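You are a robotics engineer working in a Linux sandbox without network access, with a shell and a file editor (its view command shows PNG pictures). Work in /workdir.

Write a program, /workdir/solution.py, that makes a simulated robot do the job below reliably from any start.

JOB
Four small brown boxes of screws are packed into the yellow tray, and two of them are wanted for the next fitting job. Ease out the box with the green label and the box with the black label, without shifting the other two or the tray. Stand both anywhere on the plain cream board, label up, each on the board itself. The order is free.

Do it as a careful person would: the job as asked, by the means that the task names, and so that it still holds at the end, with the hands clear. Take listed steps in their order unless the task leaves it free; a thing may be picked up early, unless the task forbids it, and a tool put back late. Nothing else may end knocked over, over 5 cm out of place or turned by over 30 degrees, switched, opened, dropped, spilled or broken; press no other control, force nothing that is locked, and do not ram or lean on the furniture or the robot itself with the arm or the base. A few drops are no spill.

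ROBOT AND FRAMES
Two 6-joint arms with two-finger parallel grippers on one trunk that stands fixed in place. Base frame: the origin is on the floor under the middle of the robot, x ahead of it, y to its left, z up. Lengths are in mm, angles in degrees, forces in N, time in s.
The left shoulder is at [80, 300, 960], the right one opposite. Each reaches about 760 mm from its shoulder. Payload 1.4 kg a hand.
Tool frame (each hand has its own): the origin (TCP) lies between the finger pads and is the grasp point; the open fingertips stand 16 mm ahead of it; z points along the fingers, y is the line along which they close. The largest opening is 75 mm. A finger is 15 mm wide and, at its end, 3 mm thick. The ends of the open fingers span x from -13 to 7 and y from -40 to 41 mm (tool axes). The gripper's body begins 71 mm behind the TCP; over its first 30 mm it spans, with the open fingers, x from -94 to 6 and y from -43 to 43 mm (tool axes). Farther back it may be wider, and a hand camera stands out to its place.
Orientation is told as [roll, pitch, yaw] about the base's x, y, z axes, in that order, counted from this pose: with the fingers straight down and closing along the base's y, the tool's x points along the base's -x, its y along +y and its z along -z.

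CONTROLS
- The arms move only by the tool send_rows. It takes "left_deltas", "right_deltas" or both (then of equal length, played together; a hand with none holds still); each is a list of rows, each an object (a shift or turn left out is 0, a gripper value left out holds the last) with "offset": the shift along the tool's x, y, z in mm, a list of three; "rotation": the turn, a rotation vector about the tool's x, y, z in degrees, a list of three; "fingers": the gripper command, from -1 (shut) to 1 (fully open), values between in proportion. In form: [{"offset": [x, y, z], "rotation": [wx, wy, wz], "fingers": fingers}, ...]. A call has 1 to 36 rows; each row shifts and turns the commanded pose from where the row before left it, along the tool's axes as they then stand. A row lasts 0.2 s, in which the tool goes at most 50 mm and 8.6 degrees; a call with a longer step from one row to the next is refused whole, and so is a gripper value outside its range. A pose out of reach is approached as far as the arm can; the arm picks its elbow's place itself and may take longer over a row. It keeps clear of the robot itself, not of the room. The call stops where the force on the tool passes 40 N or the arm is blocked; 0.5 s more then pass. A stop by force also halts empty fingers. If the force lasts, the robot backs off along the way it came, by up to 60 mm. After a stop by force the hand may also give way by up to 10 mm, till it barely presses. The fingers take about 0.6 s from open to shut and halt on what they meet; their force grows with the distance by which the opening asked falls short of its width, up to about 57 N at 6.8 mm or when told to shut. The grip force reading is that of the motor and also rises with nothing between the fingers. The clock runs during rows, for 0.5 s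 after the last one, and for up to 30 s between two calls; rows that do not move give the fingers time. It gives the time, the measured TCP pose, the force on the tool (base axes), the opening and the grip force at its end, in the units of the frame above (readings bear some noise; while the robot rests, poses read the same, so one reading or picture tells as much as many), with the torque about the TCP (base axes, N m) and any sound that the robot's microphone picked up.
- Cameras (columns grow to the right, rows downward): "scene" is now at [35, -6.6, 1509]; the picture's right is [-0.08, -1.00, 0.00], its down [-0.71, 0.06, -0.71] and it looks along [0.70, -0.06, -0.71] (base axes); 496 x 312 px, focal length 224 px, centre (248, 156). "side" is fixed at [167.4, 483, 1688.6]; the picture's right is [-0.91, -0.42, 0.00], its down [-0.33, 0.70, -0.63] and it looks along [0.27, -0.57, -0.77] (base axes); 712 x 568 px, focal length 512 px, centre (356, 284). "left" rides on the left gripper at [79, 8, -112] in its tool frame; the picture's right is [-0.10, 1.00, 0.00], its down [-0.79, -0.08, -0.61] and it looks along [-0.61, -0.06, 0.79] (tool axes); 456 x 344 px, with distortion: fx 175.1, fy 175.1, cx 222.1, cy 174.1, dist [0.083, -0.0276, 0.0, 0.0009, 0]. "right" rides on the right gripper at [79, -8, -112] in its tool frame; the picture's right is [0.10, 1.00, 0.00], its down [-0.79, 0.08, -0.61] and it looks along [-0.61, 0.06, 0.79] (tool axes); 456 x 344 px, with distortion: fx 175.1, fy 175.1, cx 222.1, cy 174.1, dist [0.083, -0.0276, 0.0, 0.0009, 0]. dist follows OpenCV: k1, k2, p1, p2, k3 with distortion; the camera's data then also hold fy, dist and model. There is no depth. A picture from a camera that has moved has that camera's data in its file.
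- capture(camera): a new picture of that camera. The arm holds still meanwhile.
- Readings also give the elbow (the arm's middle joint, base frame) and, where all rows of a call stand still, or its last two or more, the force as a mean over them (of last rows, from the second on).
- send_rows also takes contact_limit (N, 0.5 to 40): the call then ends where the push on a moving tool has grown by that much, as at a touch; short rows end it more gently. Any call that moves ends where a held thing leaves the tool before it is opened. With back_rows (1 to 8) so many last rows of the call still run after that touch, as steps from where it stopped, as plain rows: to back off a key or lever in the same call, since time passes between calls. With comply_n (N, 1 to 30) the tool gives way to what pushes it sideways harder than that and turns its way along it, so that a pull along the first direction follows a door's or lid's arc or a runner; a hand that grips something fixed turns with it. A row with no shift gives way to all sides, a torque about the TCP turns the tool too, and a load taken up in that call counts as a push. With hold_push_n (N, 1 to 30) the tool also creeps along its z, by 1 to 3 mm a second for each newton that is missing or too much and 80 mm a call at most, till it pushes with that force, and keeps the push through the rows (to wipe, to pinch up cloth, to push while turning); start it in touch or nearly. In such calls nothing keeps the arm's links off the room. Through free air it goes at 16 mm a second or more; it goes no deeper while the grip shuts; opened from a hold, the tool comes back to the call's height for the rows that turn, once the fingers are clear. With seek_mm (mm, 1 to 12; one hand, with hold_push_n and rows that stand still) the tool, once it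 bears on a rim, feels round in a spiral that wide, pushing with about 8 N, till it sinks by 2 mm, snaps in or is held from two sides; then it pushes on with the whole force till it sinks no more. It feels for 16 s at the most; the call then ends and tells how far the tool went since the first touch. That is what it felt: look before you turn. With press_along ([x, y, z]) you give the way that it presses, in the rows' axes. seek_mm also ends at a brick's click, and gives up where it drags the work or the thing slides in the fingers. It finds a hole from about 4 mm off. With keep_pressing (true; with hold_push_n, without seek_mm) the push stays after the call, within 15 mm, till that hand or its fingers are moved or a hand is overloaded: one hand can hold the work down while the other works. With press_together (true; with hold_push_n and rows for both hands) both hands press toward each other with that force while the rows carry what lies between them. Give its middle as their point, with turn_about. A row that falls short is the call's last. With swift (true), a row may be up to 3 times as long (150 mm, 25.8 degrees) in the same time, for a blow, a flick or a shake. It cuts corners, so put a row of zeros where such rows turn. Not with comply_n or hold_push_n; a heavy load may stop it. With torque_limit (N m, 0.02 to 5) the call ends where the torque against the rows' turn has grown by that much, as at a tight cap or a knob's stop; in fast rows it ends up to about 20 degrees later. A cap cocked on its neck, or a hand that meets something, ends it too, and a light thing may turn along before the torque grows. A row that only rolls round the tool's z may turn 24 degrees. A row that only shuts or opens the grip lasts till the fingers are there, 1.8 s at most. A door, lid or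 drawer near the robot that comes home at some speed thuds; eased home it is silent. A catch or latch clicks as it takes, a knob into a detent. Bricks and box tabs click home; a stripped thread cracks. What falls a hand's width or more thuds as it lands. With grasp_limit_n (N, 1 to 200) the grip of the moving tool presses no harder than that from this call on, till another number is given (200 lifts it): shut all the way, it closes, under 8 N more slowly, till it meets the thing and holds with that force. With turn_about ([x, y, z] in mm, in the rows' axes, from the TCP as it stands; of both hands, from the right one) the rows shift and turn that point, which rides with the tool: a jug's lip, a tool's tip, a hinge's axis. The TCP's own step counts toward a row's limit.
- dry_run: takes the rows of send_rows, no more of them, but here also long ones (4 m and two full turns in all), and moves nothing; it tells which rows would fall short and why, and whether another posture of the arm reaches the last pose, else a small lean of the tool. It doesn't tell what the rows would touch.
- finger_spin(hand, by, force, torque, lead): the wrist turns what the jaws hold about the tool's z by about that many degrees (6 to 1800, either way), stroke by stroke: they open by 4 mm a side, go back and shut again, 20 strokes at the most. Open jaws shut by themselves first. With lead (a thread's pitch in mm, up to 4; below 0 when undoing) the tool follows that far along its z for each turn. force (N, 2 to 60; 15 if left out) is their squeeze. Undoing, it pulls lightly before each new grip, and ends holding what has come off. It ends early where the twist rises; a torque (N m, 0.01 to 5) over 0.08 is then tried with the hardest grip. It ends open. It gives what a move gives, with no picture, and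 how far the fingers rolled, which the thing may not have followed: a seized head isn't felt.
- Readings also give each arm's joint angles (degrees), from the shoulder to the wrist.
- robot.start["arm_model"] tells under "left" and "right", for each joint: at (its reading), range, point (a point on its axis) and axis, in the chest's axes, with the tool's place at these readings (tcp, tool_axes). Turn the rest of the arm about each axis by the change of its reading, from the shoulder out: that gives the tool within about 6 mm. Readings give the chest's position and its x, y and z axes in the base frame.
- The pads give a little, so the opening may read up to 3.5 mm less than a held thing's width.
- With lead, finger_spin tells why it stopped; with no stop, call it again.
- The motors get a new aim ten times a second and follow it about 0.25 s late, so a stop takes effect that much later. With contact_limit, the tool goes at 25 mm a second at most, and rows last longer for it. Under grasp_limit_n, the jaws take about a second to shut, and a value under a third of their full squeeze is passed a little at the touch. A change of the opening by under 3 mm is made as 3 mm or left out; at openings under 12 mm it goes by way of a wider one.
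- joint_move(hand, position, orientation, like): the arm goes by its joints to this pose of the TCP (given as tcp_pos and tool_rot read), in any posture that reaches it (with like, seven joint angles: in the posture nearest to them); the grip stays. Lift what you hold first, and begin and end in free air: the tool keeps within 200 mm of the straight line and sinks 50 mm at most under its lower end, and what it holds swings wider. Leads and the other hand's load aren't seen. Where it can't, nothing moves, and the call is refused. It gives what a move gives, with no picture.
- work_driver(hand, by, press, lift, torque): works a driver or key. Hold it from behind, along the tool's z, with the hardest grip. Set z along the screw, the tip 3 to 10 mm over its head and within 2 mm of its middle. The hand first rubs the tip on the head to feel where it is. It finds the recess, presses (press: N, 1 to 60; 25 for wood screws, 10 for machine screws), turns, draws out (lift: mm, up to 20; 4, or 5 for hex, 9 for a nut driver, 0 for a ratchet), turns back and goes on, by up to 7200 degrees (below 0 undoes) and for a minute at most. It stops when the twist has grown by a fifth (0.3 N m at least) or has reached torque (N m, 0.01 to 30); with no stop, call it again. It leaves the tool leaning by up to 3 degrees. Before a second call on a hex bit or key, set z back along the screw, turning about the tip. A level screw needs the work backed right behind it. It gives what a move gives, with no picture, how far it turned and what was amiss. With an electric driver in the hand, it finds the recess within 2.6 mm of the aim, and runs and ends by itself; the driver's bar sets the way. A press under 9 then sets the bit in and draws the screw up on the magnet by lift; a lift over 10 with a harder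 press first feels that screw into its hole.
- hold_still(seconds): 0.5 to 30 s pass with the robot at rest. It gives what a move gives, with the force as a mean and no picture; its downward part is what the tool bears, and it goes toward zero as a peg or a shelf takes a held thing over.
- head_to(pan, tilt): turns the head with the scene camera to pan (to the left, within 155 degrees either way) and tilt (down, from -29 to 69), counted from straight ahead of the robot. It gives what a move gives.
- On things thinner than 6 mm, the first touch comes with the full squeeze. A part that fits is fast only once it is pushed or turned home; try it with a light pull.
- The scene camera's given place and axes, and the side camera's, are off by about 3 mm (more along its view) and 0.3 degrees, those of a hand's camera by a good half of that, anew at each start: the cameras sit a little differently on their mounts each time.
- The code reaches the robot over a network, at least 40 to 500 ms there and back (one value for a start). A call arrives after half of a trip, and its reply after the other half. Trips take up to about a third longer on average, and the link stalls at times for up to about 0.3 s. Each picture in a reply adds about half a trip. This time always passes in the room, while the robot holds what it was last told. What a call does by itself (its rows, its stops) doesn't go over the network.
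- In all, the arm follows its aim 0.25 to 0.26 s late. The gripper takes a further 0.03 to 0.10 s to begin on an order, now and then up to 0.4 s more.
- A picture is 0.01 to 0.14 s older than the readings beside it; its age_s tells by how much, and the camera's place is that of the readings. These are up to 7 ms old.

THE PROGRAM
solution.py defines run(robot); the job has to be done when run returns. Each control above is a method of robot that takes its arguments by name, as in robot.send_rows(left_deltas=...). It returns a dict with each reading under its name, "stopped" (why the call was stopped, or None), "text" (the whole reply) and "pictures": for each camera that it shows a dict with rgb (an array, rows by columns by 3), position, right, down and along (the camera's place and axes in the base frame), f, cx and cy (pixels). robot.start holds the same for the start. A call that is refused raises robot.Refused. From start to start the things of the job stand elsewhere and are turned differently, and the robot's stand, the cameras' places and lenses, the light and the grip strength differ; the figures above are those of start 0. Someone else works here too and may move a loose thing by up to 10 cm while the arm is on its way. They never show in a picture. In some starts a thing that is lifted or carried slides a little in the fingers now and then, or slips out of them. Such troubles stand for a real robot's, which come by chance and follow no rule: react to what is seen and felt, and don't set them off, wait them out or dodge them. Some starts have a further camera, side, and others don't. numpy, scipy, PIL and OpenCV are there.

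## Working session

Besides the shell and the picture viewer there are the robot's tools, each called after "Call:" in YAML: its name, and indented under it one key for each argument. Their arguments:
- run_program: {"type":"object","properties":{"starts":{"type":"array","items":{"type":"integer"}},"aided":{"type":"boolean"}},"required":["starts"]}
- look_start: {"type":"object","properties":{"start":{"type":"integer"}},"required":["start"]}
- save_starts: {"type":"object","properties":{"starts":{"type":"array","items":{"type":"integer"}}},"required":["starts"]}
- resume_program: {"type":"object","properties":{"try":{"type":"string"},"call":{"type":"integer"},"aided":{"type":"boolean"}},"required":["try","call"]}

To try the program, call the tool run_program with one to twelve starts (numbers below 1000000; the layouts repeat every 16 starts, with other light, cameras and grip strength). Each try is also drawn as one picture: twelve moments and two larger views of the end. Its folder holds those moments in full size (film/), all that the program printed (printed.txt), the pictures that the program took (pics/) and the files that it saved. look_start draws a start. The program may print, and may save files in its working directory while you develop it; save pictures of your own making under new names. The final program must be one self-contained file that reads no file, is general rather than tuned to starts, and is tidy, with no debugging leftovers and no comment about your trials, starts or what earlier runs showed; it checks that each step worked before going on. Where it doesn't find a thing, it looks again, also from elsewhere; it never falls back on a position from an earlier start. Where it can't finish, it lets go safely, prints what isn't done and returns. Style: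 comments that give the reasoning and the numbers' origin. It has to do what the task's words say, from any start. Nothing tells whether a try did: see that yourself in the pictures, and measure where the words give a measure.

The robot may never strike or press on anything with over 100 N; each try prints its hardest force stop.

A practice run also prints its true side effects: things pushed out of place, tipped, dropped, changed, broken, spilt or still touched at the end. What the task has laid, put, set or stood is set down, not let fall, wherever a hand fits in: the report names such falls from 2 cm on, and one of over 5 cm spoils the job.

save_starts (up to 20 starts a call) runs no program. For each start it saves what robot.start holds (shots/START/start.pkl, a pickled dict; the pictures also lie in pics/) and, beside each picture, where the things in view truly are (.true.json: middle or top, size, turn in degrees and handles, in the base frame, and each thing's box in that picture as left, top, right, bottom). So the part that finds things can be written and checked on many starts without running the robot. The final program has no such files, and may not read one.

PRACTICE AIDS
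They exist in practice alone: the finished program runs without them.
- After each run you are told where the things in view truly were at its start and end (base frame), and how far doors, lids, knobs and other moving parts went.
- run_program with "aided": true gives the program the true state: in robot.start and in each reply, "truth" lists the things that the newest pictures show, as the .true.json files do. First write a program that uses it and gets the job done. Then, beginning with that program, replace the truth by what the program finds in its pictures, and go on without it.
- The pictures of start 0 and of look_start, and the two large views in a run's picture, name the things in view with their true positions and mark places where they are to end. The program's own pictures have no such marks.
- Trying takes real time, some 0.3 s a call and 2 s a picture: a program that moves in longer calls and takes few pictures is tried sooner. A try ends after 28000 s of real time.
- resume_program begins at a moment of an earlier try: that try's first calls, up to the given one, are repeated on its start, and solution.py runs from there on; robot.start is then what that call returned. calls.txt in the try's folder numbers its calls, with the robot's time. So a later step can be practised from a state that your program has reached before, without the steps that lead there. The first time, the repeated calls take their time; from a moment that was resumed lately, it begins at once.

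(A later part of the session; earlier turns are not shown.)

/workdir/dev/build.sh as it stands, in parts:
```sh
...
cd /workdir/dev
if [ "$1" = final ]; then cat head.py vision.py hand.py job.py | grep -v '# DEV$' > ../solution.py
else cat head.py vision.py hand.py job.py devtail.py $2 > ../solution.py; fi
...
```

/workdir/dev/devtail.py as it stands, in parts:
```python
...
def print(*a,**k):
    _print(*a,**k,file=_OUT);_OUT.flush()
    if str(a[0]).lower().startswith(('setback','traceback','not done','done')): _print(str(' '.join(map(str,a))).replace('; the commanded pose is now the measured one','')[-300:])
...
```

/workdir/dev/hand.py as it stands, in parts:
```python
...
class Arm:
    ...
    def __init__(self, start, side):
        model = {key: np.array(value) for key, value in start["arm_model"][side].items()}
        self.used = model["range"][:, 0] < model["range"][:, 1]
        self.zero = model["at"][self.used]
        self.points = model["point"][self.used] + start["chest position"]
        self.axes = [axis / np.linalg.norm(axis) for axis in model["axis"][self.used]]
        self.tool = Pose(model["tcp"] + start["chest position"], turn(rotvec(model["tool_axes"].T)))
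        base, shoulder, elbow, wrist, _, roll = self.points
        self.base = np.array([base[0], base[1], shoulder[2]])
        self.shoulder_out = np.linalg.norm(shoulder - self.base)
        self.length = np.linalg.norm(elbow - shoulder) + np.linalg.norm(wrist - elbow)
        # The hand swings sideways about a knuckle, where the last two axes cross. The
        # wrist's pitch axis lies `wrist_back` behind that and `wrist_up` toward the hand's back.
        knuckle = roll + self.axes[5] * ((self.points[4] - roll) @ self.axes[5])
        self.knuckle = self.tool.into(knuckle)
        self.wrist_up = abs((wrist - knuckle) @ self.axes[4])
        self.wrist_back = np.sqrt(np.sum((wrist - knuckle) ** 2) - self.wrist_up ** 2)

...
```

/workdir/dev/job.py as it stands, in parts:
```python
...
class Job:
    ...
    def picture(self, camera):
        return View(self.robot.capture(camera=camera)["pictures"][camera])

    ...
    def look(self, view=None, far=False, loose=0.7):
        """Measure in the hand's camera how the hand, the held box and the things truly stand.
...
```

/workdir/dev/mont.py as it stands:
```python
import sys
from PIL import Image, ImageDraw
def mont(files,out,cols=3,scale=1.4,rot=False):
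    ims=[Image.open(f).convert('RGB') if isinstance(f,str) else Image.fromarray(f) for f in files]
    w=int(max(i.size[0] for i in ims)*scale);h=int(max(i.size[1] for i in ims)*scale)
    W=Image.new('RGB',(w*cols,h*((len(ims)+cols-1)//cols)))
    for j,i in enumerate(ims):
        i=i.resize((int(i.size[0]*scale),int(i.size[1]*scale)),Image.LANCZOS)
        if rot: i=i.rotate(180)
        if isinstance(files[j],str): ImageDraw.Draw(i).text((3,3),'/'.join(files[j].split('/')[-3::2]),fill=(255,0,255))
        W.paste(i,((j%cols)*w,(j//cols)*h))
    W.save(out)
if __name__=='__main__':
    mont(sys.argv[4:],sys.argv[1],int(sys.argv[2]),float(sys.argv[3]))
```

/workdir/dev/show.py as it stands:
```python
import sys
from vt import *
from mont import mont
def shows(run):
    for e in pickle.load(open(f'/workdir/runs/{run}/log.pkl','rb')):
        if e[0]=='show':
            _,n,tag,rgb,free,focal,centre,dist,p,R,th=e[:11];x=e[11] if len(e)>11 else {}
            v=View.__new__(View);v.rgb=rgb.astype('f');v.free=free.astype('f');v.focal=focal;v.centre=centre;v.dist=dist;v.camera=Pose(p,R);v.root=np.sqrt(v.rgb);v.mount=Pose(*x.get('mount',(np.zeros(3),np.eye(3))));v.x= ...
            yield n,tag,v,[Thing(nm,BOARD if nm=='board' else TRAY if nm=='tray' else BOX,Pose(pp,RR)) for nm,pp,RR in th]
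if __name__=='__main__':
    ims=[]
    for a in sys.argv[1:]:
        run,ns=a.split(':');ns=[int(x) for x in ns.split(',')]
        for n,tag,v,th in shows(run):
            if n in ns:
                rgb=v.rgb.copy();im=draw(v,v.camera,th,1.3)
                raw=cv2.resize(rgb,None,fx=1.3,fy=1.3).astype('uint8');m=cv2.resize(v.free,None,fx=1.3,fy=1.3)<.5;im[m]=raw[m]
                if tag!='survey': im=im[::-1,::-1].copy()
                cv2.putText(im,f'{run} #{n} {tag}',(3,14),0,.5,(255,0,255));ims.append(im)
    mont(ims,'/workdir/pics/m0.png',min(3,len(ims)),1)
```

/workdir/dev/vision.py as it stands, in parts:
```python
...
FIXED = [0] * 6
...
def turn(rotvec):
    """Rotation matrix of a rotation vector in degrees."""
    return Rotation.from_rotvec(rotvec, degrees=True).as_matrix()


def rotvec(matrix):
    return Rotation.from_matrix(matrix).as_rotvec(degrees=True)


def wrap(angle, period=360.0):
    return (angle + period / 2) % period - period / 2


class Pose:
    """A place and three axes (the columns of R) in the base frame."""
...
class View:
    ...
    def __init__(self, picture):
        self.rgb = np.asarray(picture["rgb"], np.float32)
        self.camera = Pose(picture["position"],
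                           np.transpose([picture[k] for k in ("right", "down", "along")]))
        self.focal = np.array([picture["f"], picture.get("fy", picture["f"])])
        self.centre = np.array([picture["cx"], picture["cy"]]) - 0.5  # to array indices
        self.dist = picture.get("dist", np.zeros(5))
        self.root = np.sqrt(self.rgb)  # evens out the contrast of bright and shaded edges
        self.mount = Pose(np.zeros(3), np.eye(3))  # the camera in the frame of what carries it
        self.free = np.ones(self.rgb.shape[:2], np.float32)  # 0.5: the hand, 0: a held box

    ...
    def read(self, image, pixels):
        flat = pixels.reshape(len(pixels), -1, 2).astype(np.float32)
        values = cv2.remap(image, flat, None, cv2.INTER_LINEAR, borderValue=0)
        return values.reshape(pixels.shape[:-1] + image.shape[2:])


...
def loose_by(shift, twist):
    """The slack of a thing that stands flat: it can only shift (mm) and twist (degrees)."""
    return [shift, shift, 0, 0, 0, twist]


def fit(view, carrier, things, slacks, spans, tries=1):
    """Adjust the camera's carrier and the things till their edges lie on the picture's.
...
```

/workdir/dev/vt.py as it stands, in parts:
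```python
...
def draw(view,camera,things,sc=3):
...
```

View /workdir/pics/m0.png

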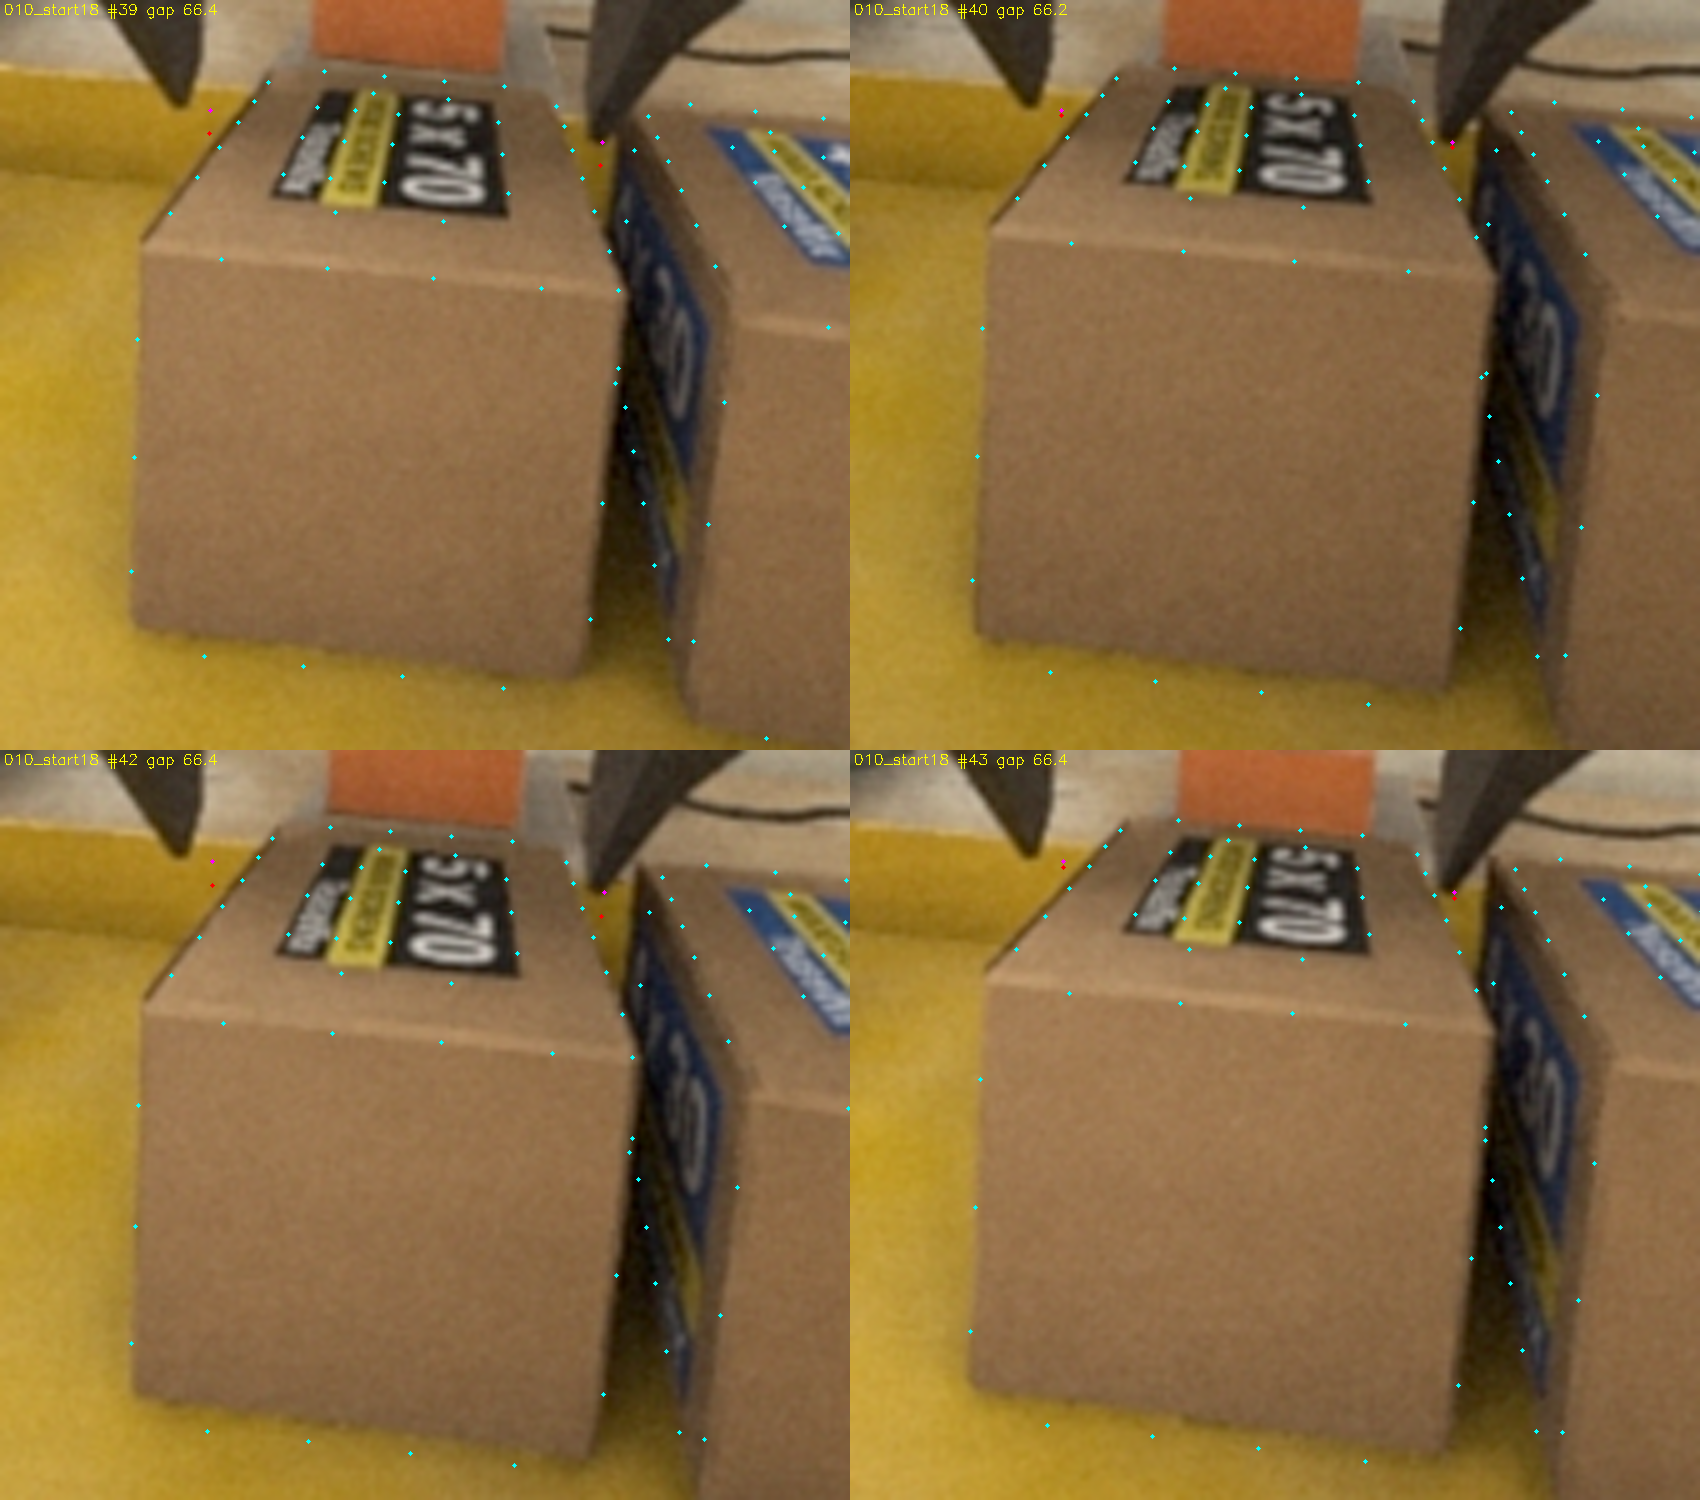

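```bash
cd /workdir/dev; python3 - <<'E'
from show import *
for run in ('010_start18','010_start19','010_start10'):
    L=pickle.load(open(f'/workdir/runs/{run}/log.pkl','rb'))
    p=L[0][3]['pictures']['right'];print(p['right'],p['down'],p['along'],p['position'])
    print(run,[ (n,round(float(np.abs(v.camera.R.T@v.camera.R-np.eye(3)).max()),4)) for n,tag,v,th in shows(run) if tag=='look'][::3])
E
```

```text
[-0.1  1.  -0. ] [0.8 0.1 0.6] [ 0.6  0.  -0.8] [ 157.5 -469.6 1147. ]
010_start18 [(2, 0.001), (5, 0.0032), (9, 0.0052), (13, 0.0085), (18, 0.0126), (21, 0.015), (24, 0.0165), (32, 0.0189), (36, 0.023), (39, 0.0245), (42, 0.0275), (45, 0.0303), (48, 0.033), (52, 0.0365), (55, 0.0418), (58, 0.0474), (61, 0.0518), (64, 0.0559), (69, 0.0489), (72, 0.0515)]
[-0.1  1.  -0. ] [0.8 0.1 0.6] [ 0.6  0.1 -0.8] [ 226.8 -309.5  996.6]
010_start19 [(2, 0.0004), (5, 0.0011), (8, 0.0022), (16, 0.0032), (21, 0.0043), (25, 0.0056), (29, 0.0068), (32, 0.008)]
[-0.1  1.  -0. ] [0.8 0.1 0.6] [ 0.6  0.1 -0.8] [ 226.5 -307.5  996.4]
010_start10 [(2, 0.0009), (5, 0.0027), (9, 0.0041), (16, 0.0065), (19, 0.008), (26, 0.0098)]
```

```bash
cd /workdir/dev; python3 - <<'E'
s=open('vision.py').read()
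s=s.replace('''        self.camera = Pose(picture["position"],
                           np.transpose([picture[k] for k in ("right", "down", "along")]))
''','''        self.camera = Pose(picture["position"], frame([picture[k] for k in ("right", "down", "along")]))
''').replace('''def wrap(angle''','''def frame(axes):
    """The rotation with these axes. They come rounded, which would add up from look to look."""
    return turn(rotvec(np.transpose(axes)))


def wrap(angle''')
open('vision.py','w').write(s)
s=open('hand.py').read()
s=s.replace('turn(rotvec(model["tool_axes"].T))','frame(model["tool_axes"])')
open('hand.py','w').write(s)
E
grep -n "TRUTH\|STOP\|Setback\|plan\| miss [0-9N]\|spot" ../runs/010_start17/dev.txt | cut -c1-150 | sed 's/; the commanded.*//; s/ F \[[^]]*\]//' | sed -n '20,100p'
```

```text
61:   TRUTH green [410.0, 120.0, 946.0] -146 1
63:   TRUTH green [410.0, 120.0, 945.0] -145 0
70:  plan black (38, 30, 20, 30)
76:  miss 36 [ 2.9  2.8 -2.8] [0.2 0.9 0.2] 67.0
79:  miss 23 [-0.1 -1.2 -2.5] [-0.3  0.3 -0.2] 66.4
82:  miss 8 [-0.7 -0.8  0.2] [ 0.1  0.6 -0.5] 66.3
85:  miss None [-0.7 -0.5 -1.2] [ 0.1 -1.2 -0.5] 66.1
87:   TRUTH black [480.0, -296.0, 930.0] -180 0
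91:   TRUTH black [478.0, -296.0, 931.0] -180 1
94:   TRUTH black [477.0, -296.0, 931.0] -180 1
97:   TRUTH black [479.0, -294.0, 932.0] -180 1
100:   TRUTH black [483.0, -295.0, 932.0] -180 1
102:[48] t=71.9 r 9 rows [496.0, -295.3, 1051.1] [-3.5, -48.2, 4.9] gap 35.6 0.1 STOP stopped in row 7 (right hand): the held thin
103:   TRUTH black [486.0, -295.0, 930.0] -179 0
104:Setback: stopped in row 7 (right hand): the held thing left the tool
111:  plan black (38, 30, 20, 30)
117:  miss 36 [ 5.3  2.5 -1.1] [0.1 2.1 0.7] 67.4
120:  miss 23 [-0.  -0.7 -1.3] [-0.1  0.2 -0.5] 67.3
123:  miss 8 [-0.9 -0.7  0.6] [-0.1  0.2 -0.3] 67.3
126:  miss None [-1.4 -0.8  0. ] [-0.1 -0.9 -0.4] 67.4
128:   TRUTH black [486.0, -294.0, 930.0] -179 0
132:   TRUTH black [484.0, -294.0, 931.0] -179 1
137:   TRUTH black [486.0, -295.0, 934.0] -180 0
140:   TRUTH black [485.0, -294.0, 1010.0] -179 0
145:  spot [412.6  11.7 945.5] 27 reserve 119
146:[71] t=105.0 r 17 rows [460.0, -165.7, 1059.1] [-2.4, -46.6, 14.9] gap 42.6 0.0 STOP stopped in row 8 (right hand): the held t
147:   TRUTH black [463.0, -212.0, 930.0] -180 0
148:   TRUTH purple [480.0, -148.0, 930.0] -179 0
149:Setback: stopped in row 8 (right hand): the held thing left the tool
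156:  plan black (38, 30, 20, 30)
162:  miss 36 [-1.6  1.2 -2.1] [0.4 0.4 0.2] 65.0
165:  miss 23 [-0.9 -1.6 -2.9] [-0.  -0.6  0.3] 65.0
168:  miss 23 [-0.3 -2.7 -1.7] [-0.3  0.1 -0.3] 65.0
171:  miss 23 [-0.6 -0.3 -1.2] [0.2 0.  0.1] 65.0
173:   TRUTH purple [482.0, -148.0, 930.0] -179 0
175:  miss 8 [2.1 0.6 8. ] [ 0.4 -1.4  0. ] 65.0
178:  miss 23 [ 0.3  0.7 -5.5] [-0.3  0.6  0.1] 65.0
181:  miss 23 [-0.3  0.8 -2.1] [-0.1  0.5 -0. ] 65.0
184:  miss 8 [1.5 0.9 7.9] [ 0.5 -1.1  0.1] 65.0
187:  miss 23 [ 0.5  0.  -1.1] [-0.   0.1  0. ] 65.0
189:   TRUTH purple [483.0, -147.0, 930.0] -178 0
191:  miss 8 [4.1 1.  7.9] [ 0.3 -1.   0. ] 65.0
194:  miss 23 [-0.3 -0.9 -2.2] [-0.2  0.3 -0.2] 65.0
196:   TRUTH purple [485.0, -147.0, 930.0] -178 0
198:  miss 8 [2.9 1.2 7.7] [ 0.5 -1.2  0. ] 65.0
201:  miss 23 [-0.8 -0.2 -1.3] [-0.3  0.2 -0. ] 65.0
203:   TRUTH purple [486.0, -146.0, 930.0] -178 0
205:  miss 8 [2.2 2.  7.8] [ 0.3 -1.1  0.4] 65.0
206:Setback: the fingers do not get round the black box
213:  plan black (38, 30, 20, 30)
219:  miss 36 [ 2.4  0.1 -0.8] [ 0.1  0.3 -0. ] 65.0
222:  miss 23 [ 0.2 -1.3 -0.8] [-0.1 -0.4  0.3] 65.0
225:  miss 8 [ 1.  -1.1  1.4] [-0.   0.  -0.1] 65.0
228:  miss None [ 2.4 -1.6  2.9] [-0.1 -0.6 -0.2] 65.0
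230:   TRUTH purple [486.0, -145.0, 930.0] -178 0
232:  miss None [ 2.1 -1.6  1.5] [-0.1 -0.7 -0.3] 65.0
234:   TRUTH black [463.0, -213.0, 930.0] -180 0
238:   TRUTH black [461.0, -213.0, 931.0] -180 1
241:   TRUTH black [461.0, -212.0, 931.0] -180 1
244:   TRUTH black [463.0, -212.0, 933.0] -180 0
247:   TRUTH black [463.0, -211.0, 935.0] -180 0
249:[130] t=175.6 r 9 rows [478.1, -207.7, 1060.3] [-1.0, -44.6, 3.0] gap 13.2 0.0 STOP stopped in row 9 (right hand): the held t
250:   TRUTH black [464.0, -211.0, 930.0] 179 0
251:   TRUTH tray [480.0, -259.0, 917.0] 90 0
252:Setback: stopped in row 9 (right hand): the held thing left the tool
259:  plan black (38, 30, 20, 30)
265:  miss 36 [ 2.4  1.5 -4.1] [0.1 1.6 0.1] 65.0
268:  miss 23 [-0.1 -1.4 -1.6] [-0.1  0.2 -0.1] 65.0
271:  miss 8 [-0.2 -1.2  1.7] [ 0.1 -1.6 -0. ] 65.0
274:  miss None [ 0.3 -1.4  5.1] [-0.2 -0.7 -0.1] 65.0
277:  miss None [ 1.  -1.7  3.1] [-0.2 -0.5 -0.3] 65.0
279:   TRUTH purple [486.0, -144.0, 930.0] -178 0
281:  miss None [ 2.1 -1.6  1.3] [-0.2 -0.4 -0.4] 65.0
283:   TRUTH black [464.0, -212.0, 930.0] -180 0
287:   TRUTH black [463.0, -212.0, 931.0] -180 0
290:   TRUTH black [462.0, -211.0, 931.0] -180 1
295:   TRUTH black [464.0, -210.0, 935.0] -180 0
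298:   TRUTH black [466.0, -210.0, 1012.0] -180 1
303:  spot [413.9  11.8 945.5] 27 reserve 103
305:   TRUTH black [403.0, 3.0, 963.0] -153 1
306:   TRUTH black [403.0, 4.0, 964.0] -153 1
```

```bash
cd /workdir/dev; grep -v "slab\|lift miss" ../runs/010_start14/dev.txt | cut -c1-170 | sed 's/; the commanded.*//; s/ F \[[^]]*\]//' | sed -n '10,50p'; grep -v "slab\|lift miss\|held" ../runs/010_start21/dev.txt | cut -c1-170 | sed 's/; the commanded.*//; s/ F \[[^]]*\]//' | tail -42 | head -36
```

```text
  plan green (54, 12, 10, 22)
[5] t=18.1 r 14 rows [468.0, -122.5, 1039.0] [0.0, -27.1, -0.2] gap 0.0 44.4 
CAL [ 0.   0.4 -1.5] 0.39 0.49
  register ['purple', 'black', 'green'] [ 6.3 -5.   5.7 -0.3  0.4  1.8] 1.5
 #2 look err [-0.3 -3.4 -8.5] [ 1.5  2.4 -2.4] step [ 2.8  1.6 -0.5  0.4  2.1 -0.9] tray:0.72/68 board:0.92/21 green:0.79/20 blue:0.89/35 purple:0.84/34 black:0.88/34
[7] t=21.4 r 9 rows [520.0, -118.0, 999.0] [-4.4, -56.2, 4.9] gap 63.9 0.1 
 #3 look err [  6.1  -3.6 -11.6] [ 1.7  4.4 -0.5] step [ 2.1  0.  -4.3 -0.7  2.   1. ] tray:0.00/2 board:1.00/2 green:0.84/42 blue:0.96/24 purple:0.96/50 black:0.84/50
  miss 36 [ 1.8 -0.4 -7.2] [-0.8  2.2  0.7] 64.1
[9] t=22.5 r 2 rows [517.7, -118.8, 1003.2] [-3.5, -57.9, 3.4] gap 63.9 0.1 
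 #4 look err [  7.1  -4.2 -12.1] [ 1.5  4.3 -0.5] step [ 0.7 -0.6 -0.6 -0.2 -0.1 -0.1] tray:0.00/2 board:1.00/2 green:0.82/37 blue:1.00/22 purple:0.92/52 black:0.88/47
  miss 36 [ 0.3 -1.5 -3.2] [-0.4  0.3 -0.1] 64.0
[11] t=23.7 r 2 rows [516.7, -116.1, 994.2] [-3.1, -58.4, 3.3] gap 63.9 0.1 
 #5 look err [  6.   -4.1 -11.1] [ 1.4  3.2 -0.4] step [-1.2 -0.   0.9 -0.1 -1.1  0. ] tray:0.00/2 board:1.00/2 green:0.93/43 blue:0.93/13 purple:0.73/46 black:0.81/47
  miss 23 [-2.2  1.2  1.5] [-0.1 -1.3 -0.1] 64.1
[13] t=25.0 r 3 rows [522.0, -117.2, 984.8] [-1.4, -58.6, 1.8] gap 63.9 0.1 
 #6 look err [  4.9  -1.5 -11.2] [ 1.5  3.  -0. ] step [-1.2  2.5 -0.1  0.  -0.2  0.4] tray:0.53/5 board:1.00/2 green:0.96/39 blue:1.00/10 purple:0.87/36 black:0.92/47
  miss 8 [2.  2.4 7.2] [ 0.7 -1.6  0.4] 64.5
[15] t=26.4 r 3 rows [521.1, -121.8, 987.6] [-3.4, -56.6, 2.6] gap 63.9 0.1 
 #7 look err [  4.5  -2.1 -11.4] [ 1.6  2.7 -0.1] step [ 0.  -0.3 -0.   0.1 -0.2  0. ] tray:0.00/2 board:1.00/2 green:0.96/41 blue:0.80/15 purple:0.83/45 black:0.90/52
  miss 23 [ 0.9 -2.3 -5.3] [-0.3  0.2 -0.5] 64.5
[17] t=27.6 r 2 rows [519.7, -119.1, 989.5] [-3.2, -56.2, 3.0] gap 63.9 0.0 
 #8 look err [  5.3  -4.2 -12.3] [ 1.6  2.9 -0.4] step [ 0.8 -2.2 -0.9  0.   0.2 -0.3] tray:0.00/2 board:1.00/2 green:0.90/42 blue:0.94/17 purple:0.78/46 black:0.96/51
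  miss 23 [ 0.2 -1.6 -4.4] [-0.2  0.7 -0.4] 64.6
[19] t=28.7 r 2 rows [519.3, -117.3, 992.1] [-2.9, -56.6, 3.0] gap 63.9 0.0 
 #9 look err [  5.4  -5.  -12.9] [ 1.6  3.1 -0.4] step [ 0.  -0.9 -0.7 -0.   0.1 -0. ] tray:0.00/2 board:1.00/2 green:0.91/42 blue:0.92/13 purple:0.83/47 black:0.90/50
  miss 23 [-0.2 -0.2 -2.6] [-0.   0.4 -0.2] 64.7
[21] t=30.1 r 3 rows [519.1, -116.3, 979.1] [-2.9, -56.9, 3.2] gap 63.9 0.0 
 #10 look err [ 5.6 -5.3 -9.8] [ 1.7  2.8 -0.4] step [ 0.1 -0.4  3.1  0.1 -0.2  0. ] tray:0.70/7 board:1.00/2 green:0.97/37 blue:0.82/11 purple:0.91/34 black:0.93/44
  miss 8 [-0.7  0.2  2.8] [ 0.1 -0.1 -0.1] 64.7
[23] t=31.4 r 3 rows [519.9, -117.8, 963.0] [-3.0, -56.9, 3.3] gap 63.9 0.1 
 #11 look err [  5.5  -3.6 -12.4] [ 1.6  5.  -0.3] step [-0.1  1.7 -2.6 -0.1  2.2  0.2] tray:0.79/10 green:0.93/23 blue:0.89/11 purple:0.90/23 black:0.88/29
  miss None [ 1.2  0.4 -3. ] [-0.   2.1  0. ] 64.0
[25] t=32.8 r 3 rows [518.9, -117.1, 963.6] [-3.2, -58.5, 3.4] gap 63.9 0.1 
 #12 look err [  6.4  -5.6 -12.7] [ 1.5  4.5 -0.5] step [ 0.5 -2.  -0.5 -0.1 -0.5 -0.3] tray:1.00/10 green:1.00/14 purple:0.86/13 black:1.00/18
  miss None [ 1.  -0.9 -3.5] [-0.2 -0.  -0.4] 64.1
[27] t=34.0 r 2 rows [517.2, -116.5, 967.4] [-3.4, -58.3, 4.2] gap 63.9 0.4 
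 #13 look err [  6.5  -5.9 -13.8] [ 1.5  5.3 -0.5] step [ 0.1 -0.3 -1.   0.1  0.8 -0. ] tray:0.79/9 green:0.92/19 blue:1.00/11 purple:0.88/19 black:0.98/24
  miss None [-0.8  0.2 -0.6] [-0.2  0.9  0.3] 64.0
[29] t=35.3 r 2 rows [517.0, -116.2, 967.8] [-3.6, -58.4, 4.5] gap 58.9 21.2 
   TRUTH green [530.0, -121.0, 930.0] -179 0
 #14 look err [  6.4  -6.4 -13.5] [ 1.6  5.2 -0.4] step [-0.2 -0.6  0.3  0.1 -0.2  0.2] tray:1.00/9 green:1.00/18 blue:1.00/11 purple:0.87/23 black:0.98/27
   TRUTH black [531.0, -197.0, 1009.0] -180 0
 #23 look err [11.2 -1.6  0.2] [-1.8  0.4  0.7] step [ 0.7  1.9 -1.7 -0.6  1.2 -0.2] tray:0.78/13 blue:0.86/43 purple:0.97/47
  spot [503.9 106.4 945.5] 43 reserve 40
[53] t=104.0 r 16 rows [485.4, 94.3, 985.3] [2.7, -45.9, 39.8] gap 59.2 23.5 
   TRUTH black [489.0, 98.0, 961.0] -138 1
 #25 far err [14.3 10.3  2.7] [-6.3  0.7  0.6] step [ 5.   3.9  2.6 -4.8  1.6 -0.2] tray:1.00/13 board:0.70/31 green:0.86/19
  box miss [-2.2 -0.2 18.7 -5.4  2.7 -0.2] aside 2.4 tol 11.6 weigh 6.0
[55] t=107.6 r 6 rows [486.4, 93.7, 972.2] [5.6, -52.4, 37.7] gap 59.2 23.5 
   TRUTH black [488.0, 101.0, 948.0] -137 3
 #27 look err [13.1 13.1  3.6] [-8.3  2.5  0.6] step [-0.9  3.1 -1.  -1.9  2.   0.2] tray:1.00/13 board:0.72/33 green:0.88/17
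  box miss [-0.6  4.   8.4 -1.8  0.9  0.2] aside 4.5 tol 11.6 weigh 5.6
[57] t=109.8 r 3 rows [486.7, 92.0, 973.5] [7.8, -55.7, 36.2] gap 59.2 24.0 
   TRUTH black [489.0, 101.0, 950.0] -137 6
 #29 look err [13.1 14.5  3.8] [-8.5  2.7  0.4] step [ 0.1  1.6 -0.9 -0.2  0.2 -0.1] tray:0.84/8 board:0.71/33 green:0.77/15
  box miss [-0.2  4.4 11.   1.  -0.8  0.2] aside 4.9 tol 11.6 weigh 5.1
[59] t=112.0 r 3 rows [488.3, 91.8, 972.9] [7.8, -56.0, 36.2] gap 59.2 23.3 
   TRUTH black [490.0, 101.0, 950.0] -137 6
 #31 look err [11.8 14.3  3.2] [-7.   1.3  0.4] step [-1.3 -0.1 -0.7  1.4 -1.4  0.1] tray:0.92/6 board:0.74/32 green:0.74/15
  box miss [ 0.5  4.6 10.4  2.7 -2.5  0.4] aside 5.0 tol 11.6 weigh 4.7
[61] t=114.4 r 4 rows [489.1, 90.5, 971.6] [6.8, -54.1, 36.8] gap 59.2 24.0 
   TRUTH black [490.0, 99.0, 949.0] -137 4
 #33 look err [11.1 14.1  3.9] [-6.8  0.3  0.6] step [-0.8 -0.3  1.3  0.2 -1.1  0.2] tray:1.00/6 board:0.79/32 green:0.93/14
  box miss [ 0.7  2.6  9.4  1.3 -2.3  0.4] aside 3.1 tol 11.6 weigh 3.6
[63] t=116.5 r 3 rows [489.4, 90.6, 971.3] [7.6, -53.2, 36.3] gap 59.2 23.9 
   TRUTH black [491.0, 99.0, 948.0] -137 3
 #35 look err [10.8 13.4  4. ] [-6.5 -0.3  0.6] step [-0.3 -0.7  0.3  0.3 -0.6 -0.2] tray:0.92/7 board:0.76/32 green:0.90/15
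  box miss [ 0.8  2.   9.2  1.4 -1.9  0.4] aside 2.5 tol 11.6 weigh 3.5
[65] t=118.9 r 3 rows [490.7, 90.6, 970.8] [8.1, -52.1, 35.5] gap 59.2 24.3 
   TRUTH black [492.0, 99.0, 948.0] -137 3
 #37 look err [10.3 13.1  3.1] [-6.  -0.7  0.5] step [-0.7 -0.2 -0.6  0.5 -0.5 -0.2] tray:0.84/6 board:0.78/32 green:0.95/15
  box miss [ 1.5  2.   5.4  1.6 -1.3 -0.3] aside 2.9 tol 11.6 weigh 4.0
[67] t=122.3 r 9 rows [491.3, 90.8, 967.3] [7.8, -52.0, 35.6] gap 59.2 24.1 
   TRUTH black [492.0, 99.0, 947.0] -137 3
  borne -1.7 [ 1.4  0.  -3.9 -0.1 -0.  -0.2]
[68] t=123.8 r 3 rows [491.5, 90.8, 968.1] [7.6, -52.1, 35.9] gap 59.2 23.9 
[69] t=125.2 r 2 rows [491.5, 90.6, 967.0] [7.6, -51.9, 35.9] gap 68.5 0.0 
```

```bash
cd /workdir/dev; cat > t17.py <<'E'
# offline: redo a logged look from its prior, with near and far settings
from show import *
import vision as V
HS=[5,5,5,2,2,2]
ims=[]
for a in sys.argv[1:]:
    run,ns=a.split(':');ns=[int(x) for x in ns.split(',')];prev=None
    for n,tag,v,th in shows(run):
        if n in ns:
            v.mount=Pose(v.mount.p,frame(v.mount.R.T));pr=Pose(v.x['prior'][0],frame(v.x['prior'][1].T));v.camera=pr;hand=v.carrier
            rd=Pose(*v.x['read']);things=[t for t in prev if t.name in [q.name for q in th]]
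            for far,loose in ((0,.7),(1,.7),(1,2)):
                t0=time.time()
                pose,_,_=fit(v,hand,things,[np.multiply(HS,1.5 if far else 1)]+[FIXED]*len(things),[22,16,12,8,6,4,3] if far else [8,6,4,3],tries=12 if far else 1)
                pose,tt,ta=fit(v,pose,things,[HS]+[loose_by(loose,.7*loose)]*len(things),[5,4,3,2,2] if loose>1 else [3,2,2])
                print(run,n,far,loose,'err',pose.p-rd.p,rotvec(pose.R@rd.R.T),' '.join(f"{t.name}:{q[0]/q[1]:.2f}/{q[1]:.0f}" for t,q in zip(tt,ta) if q[1]>0),f'{time.time()-t0:.1f}s')
            ims.append(draw(v,pose@v.mount,tt,1.8)[::-1,::-1].copy())
        if tag!='held': prev=th
mont(ims,'/workdir/pics/m0.png',2,1)
E
grep -B1 "no longer" ../runs/010_start1[59]/dev.txt | cut -c1-200; python3 t17.py 010_start21:25 010_start18:10,35 010_start15:3
```

```text
../runs/010_start15/dev.txt- #3 look err [ 4.4 -8.  -0.5] [-0.9  6.3 -0.1] step [ 4.4 -0.3 -1.  -0.1  3.8  0.6] tray:1.00/8 board:1.00/5 green:0.42/42 blue:0.48/30 purple:0.51/53 black:0.52/54
../runs/010_start15/dev.txt:Setback: the green box is no longer where it was seen
--
../runs/010_start19/dev.txt- #19 look err [ 7.2 -4.3 -2.5] [-0.5  2.6 -0.1] step [ 0.9  5.1 -2.5 -1.6  0.6  0.2] tray:0.67/4 blue:0.57/50 purple:1.00/47 black:0.50/41
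../runs/010_start19/dev.txt:Setback: the black box is no longer where it was seen
--
../runs/010_start19/dev.txt- #22 look err [ 8.4 -9.8 -1.2] [ 0.8  3.3 -0.7] step [ 1.4 -0.3 -1.7 -0.6  0.8 -0.2] tray:0.65/6 blue:0.53/49 purple:0.54/45 black:0.47/42
../runs/010_start19/dev.txt:Setback: the black box is no longer where it was seen
--
../runs/010_start19/dev.txt- #25 look err [ 7.9 -5.2 -3.2] [-0.1  2.6 -0. ] step [ 1.6  4.  -3.9 -1.3  0.2  0.5] tray:1.00/4 blue:0.53/49 purple:0.84/43 black:0.47/43
../runs/010_start19/dev.txt:Setback: the black box is no longer where it was seen
010_start21 25 0 0.7 err [13.4  9.7  1.7] [-4.4 -0.5  0.6] tray:0.81/13 board:0.75/32 green:0.71/19 0.1s
010_start21 25 1 0.7 err [14.2 10.8  3.4] [-6.1 -0.2  0.9] tray:0.92/12 board:0.70/30 green:0.63/19 0.8s
010_start21 25 1 2 err [14.5 10.1  3.5] [-6.4  0.6  0.8] tray:1.00/13 board:0.70/31 green:0.89/19 0.8s
010_start18 10 0 0.7 err [ 8.   1.8 -1.4] [-0.7  3.4 -1.5] tray:0.00/2 board:0.00/5 green:0.40/43 blue:0.31/24 purple:0.55/50 black:0.53/55 0.1s
010_start18 10 1 0.7 err [ 8.3  1.5 -9.7] [-0.8  3.8 -1.2] tray:1.00/2 board:1.00/6 green:0.86/42 blue:0.84/19 purple:0.88/47 black:0.84/54 1.1s
010_start18 10 1 2 err [  9.    0.9 -10.1] [-0.6  3.8 -0.8] tray:1.00/2 board:1.00/6 green:0.86/42 blue:0.88/20 purple:0.86/46 black:0.88/54 1.1s
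010_start18 35 0 0.7 err [-0.6 -0.5 -2.7] [-0.5  0.8 -1.5] tray:0.46/5 blue:0.69/52 purple:0.53/51 black:0.75/42 0.1s
010_start18 35 1 0.7 err [ 6.7  2.1 -8.5] [-0.   3.7 -0.8] tray:0.50/3 blue:0.83/53 purple:0.82/53 black:0.91/43 1.0s
010_start18 35 1 2 err [ 7.4  2.4 -9. ] [-0.1  3.7 -0.8] tray:0.50/3 blue:0.89/51 purple:0.96/53 black:0.91/43 1.1s
010_start15 3 0 0.7 err [ 4.3 -7.7 -0.6] [-1.   6.2 -0.3] tray:0.82/8 board:1.00/5 green:0.42/43 blue:0.55/29 purple:0.43/53 black:0.59/54 0.1s
010_start15 3 1 0.7 err [ 0.7 -6.7 -6.3] [-0.9  3.  -1.1] tray:1.00/2 board:1.00/3 green:0.80/44 blue:0.90/28 purple:0.89/52 black:0.84/49 1.2s
010_start15 3 1 2 err [ 2.1 -7.2 -7.1] [-0.8  2.9 -0.8] tray:1.00/2 board:1.00/3 green:0.85/44 blue:0.90/28 purple:0.91/50 black:0.86/50 1.2s
```

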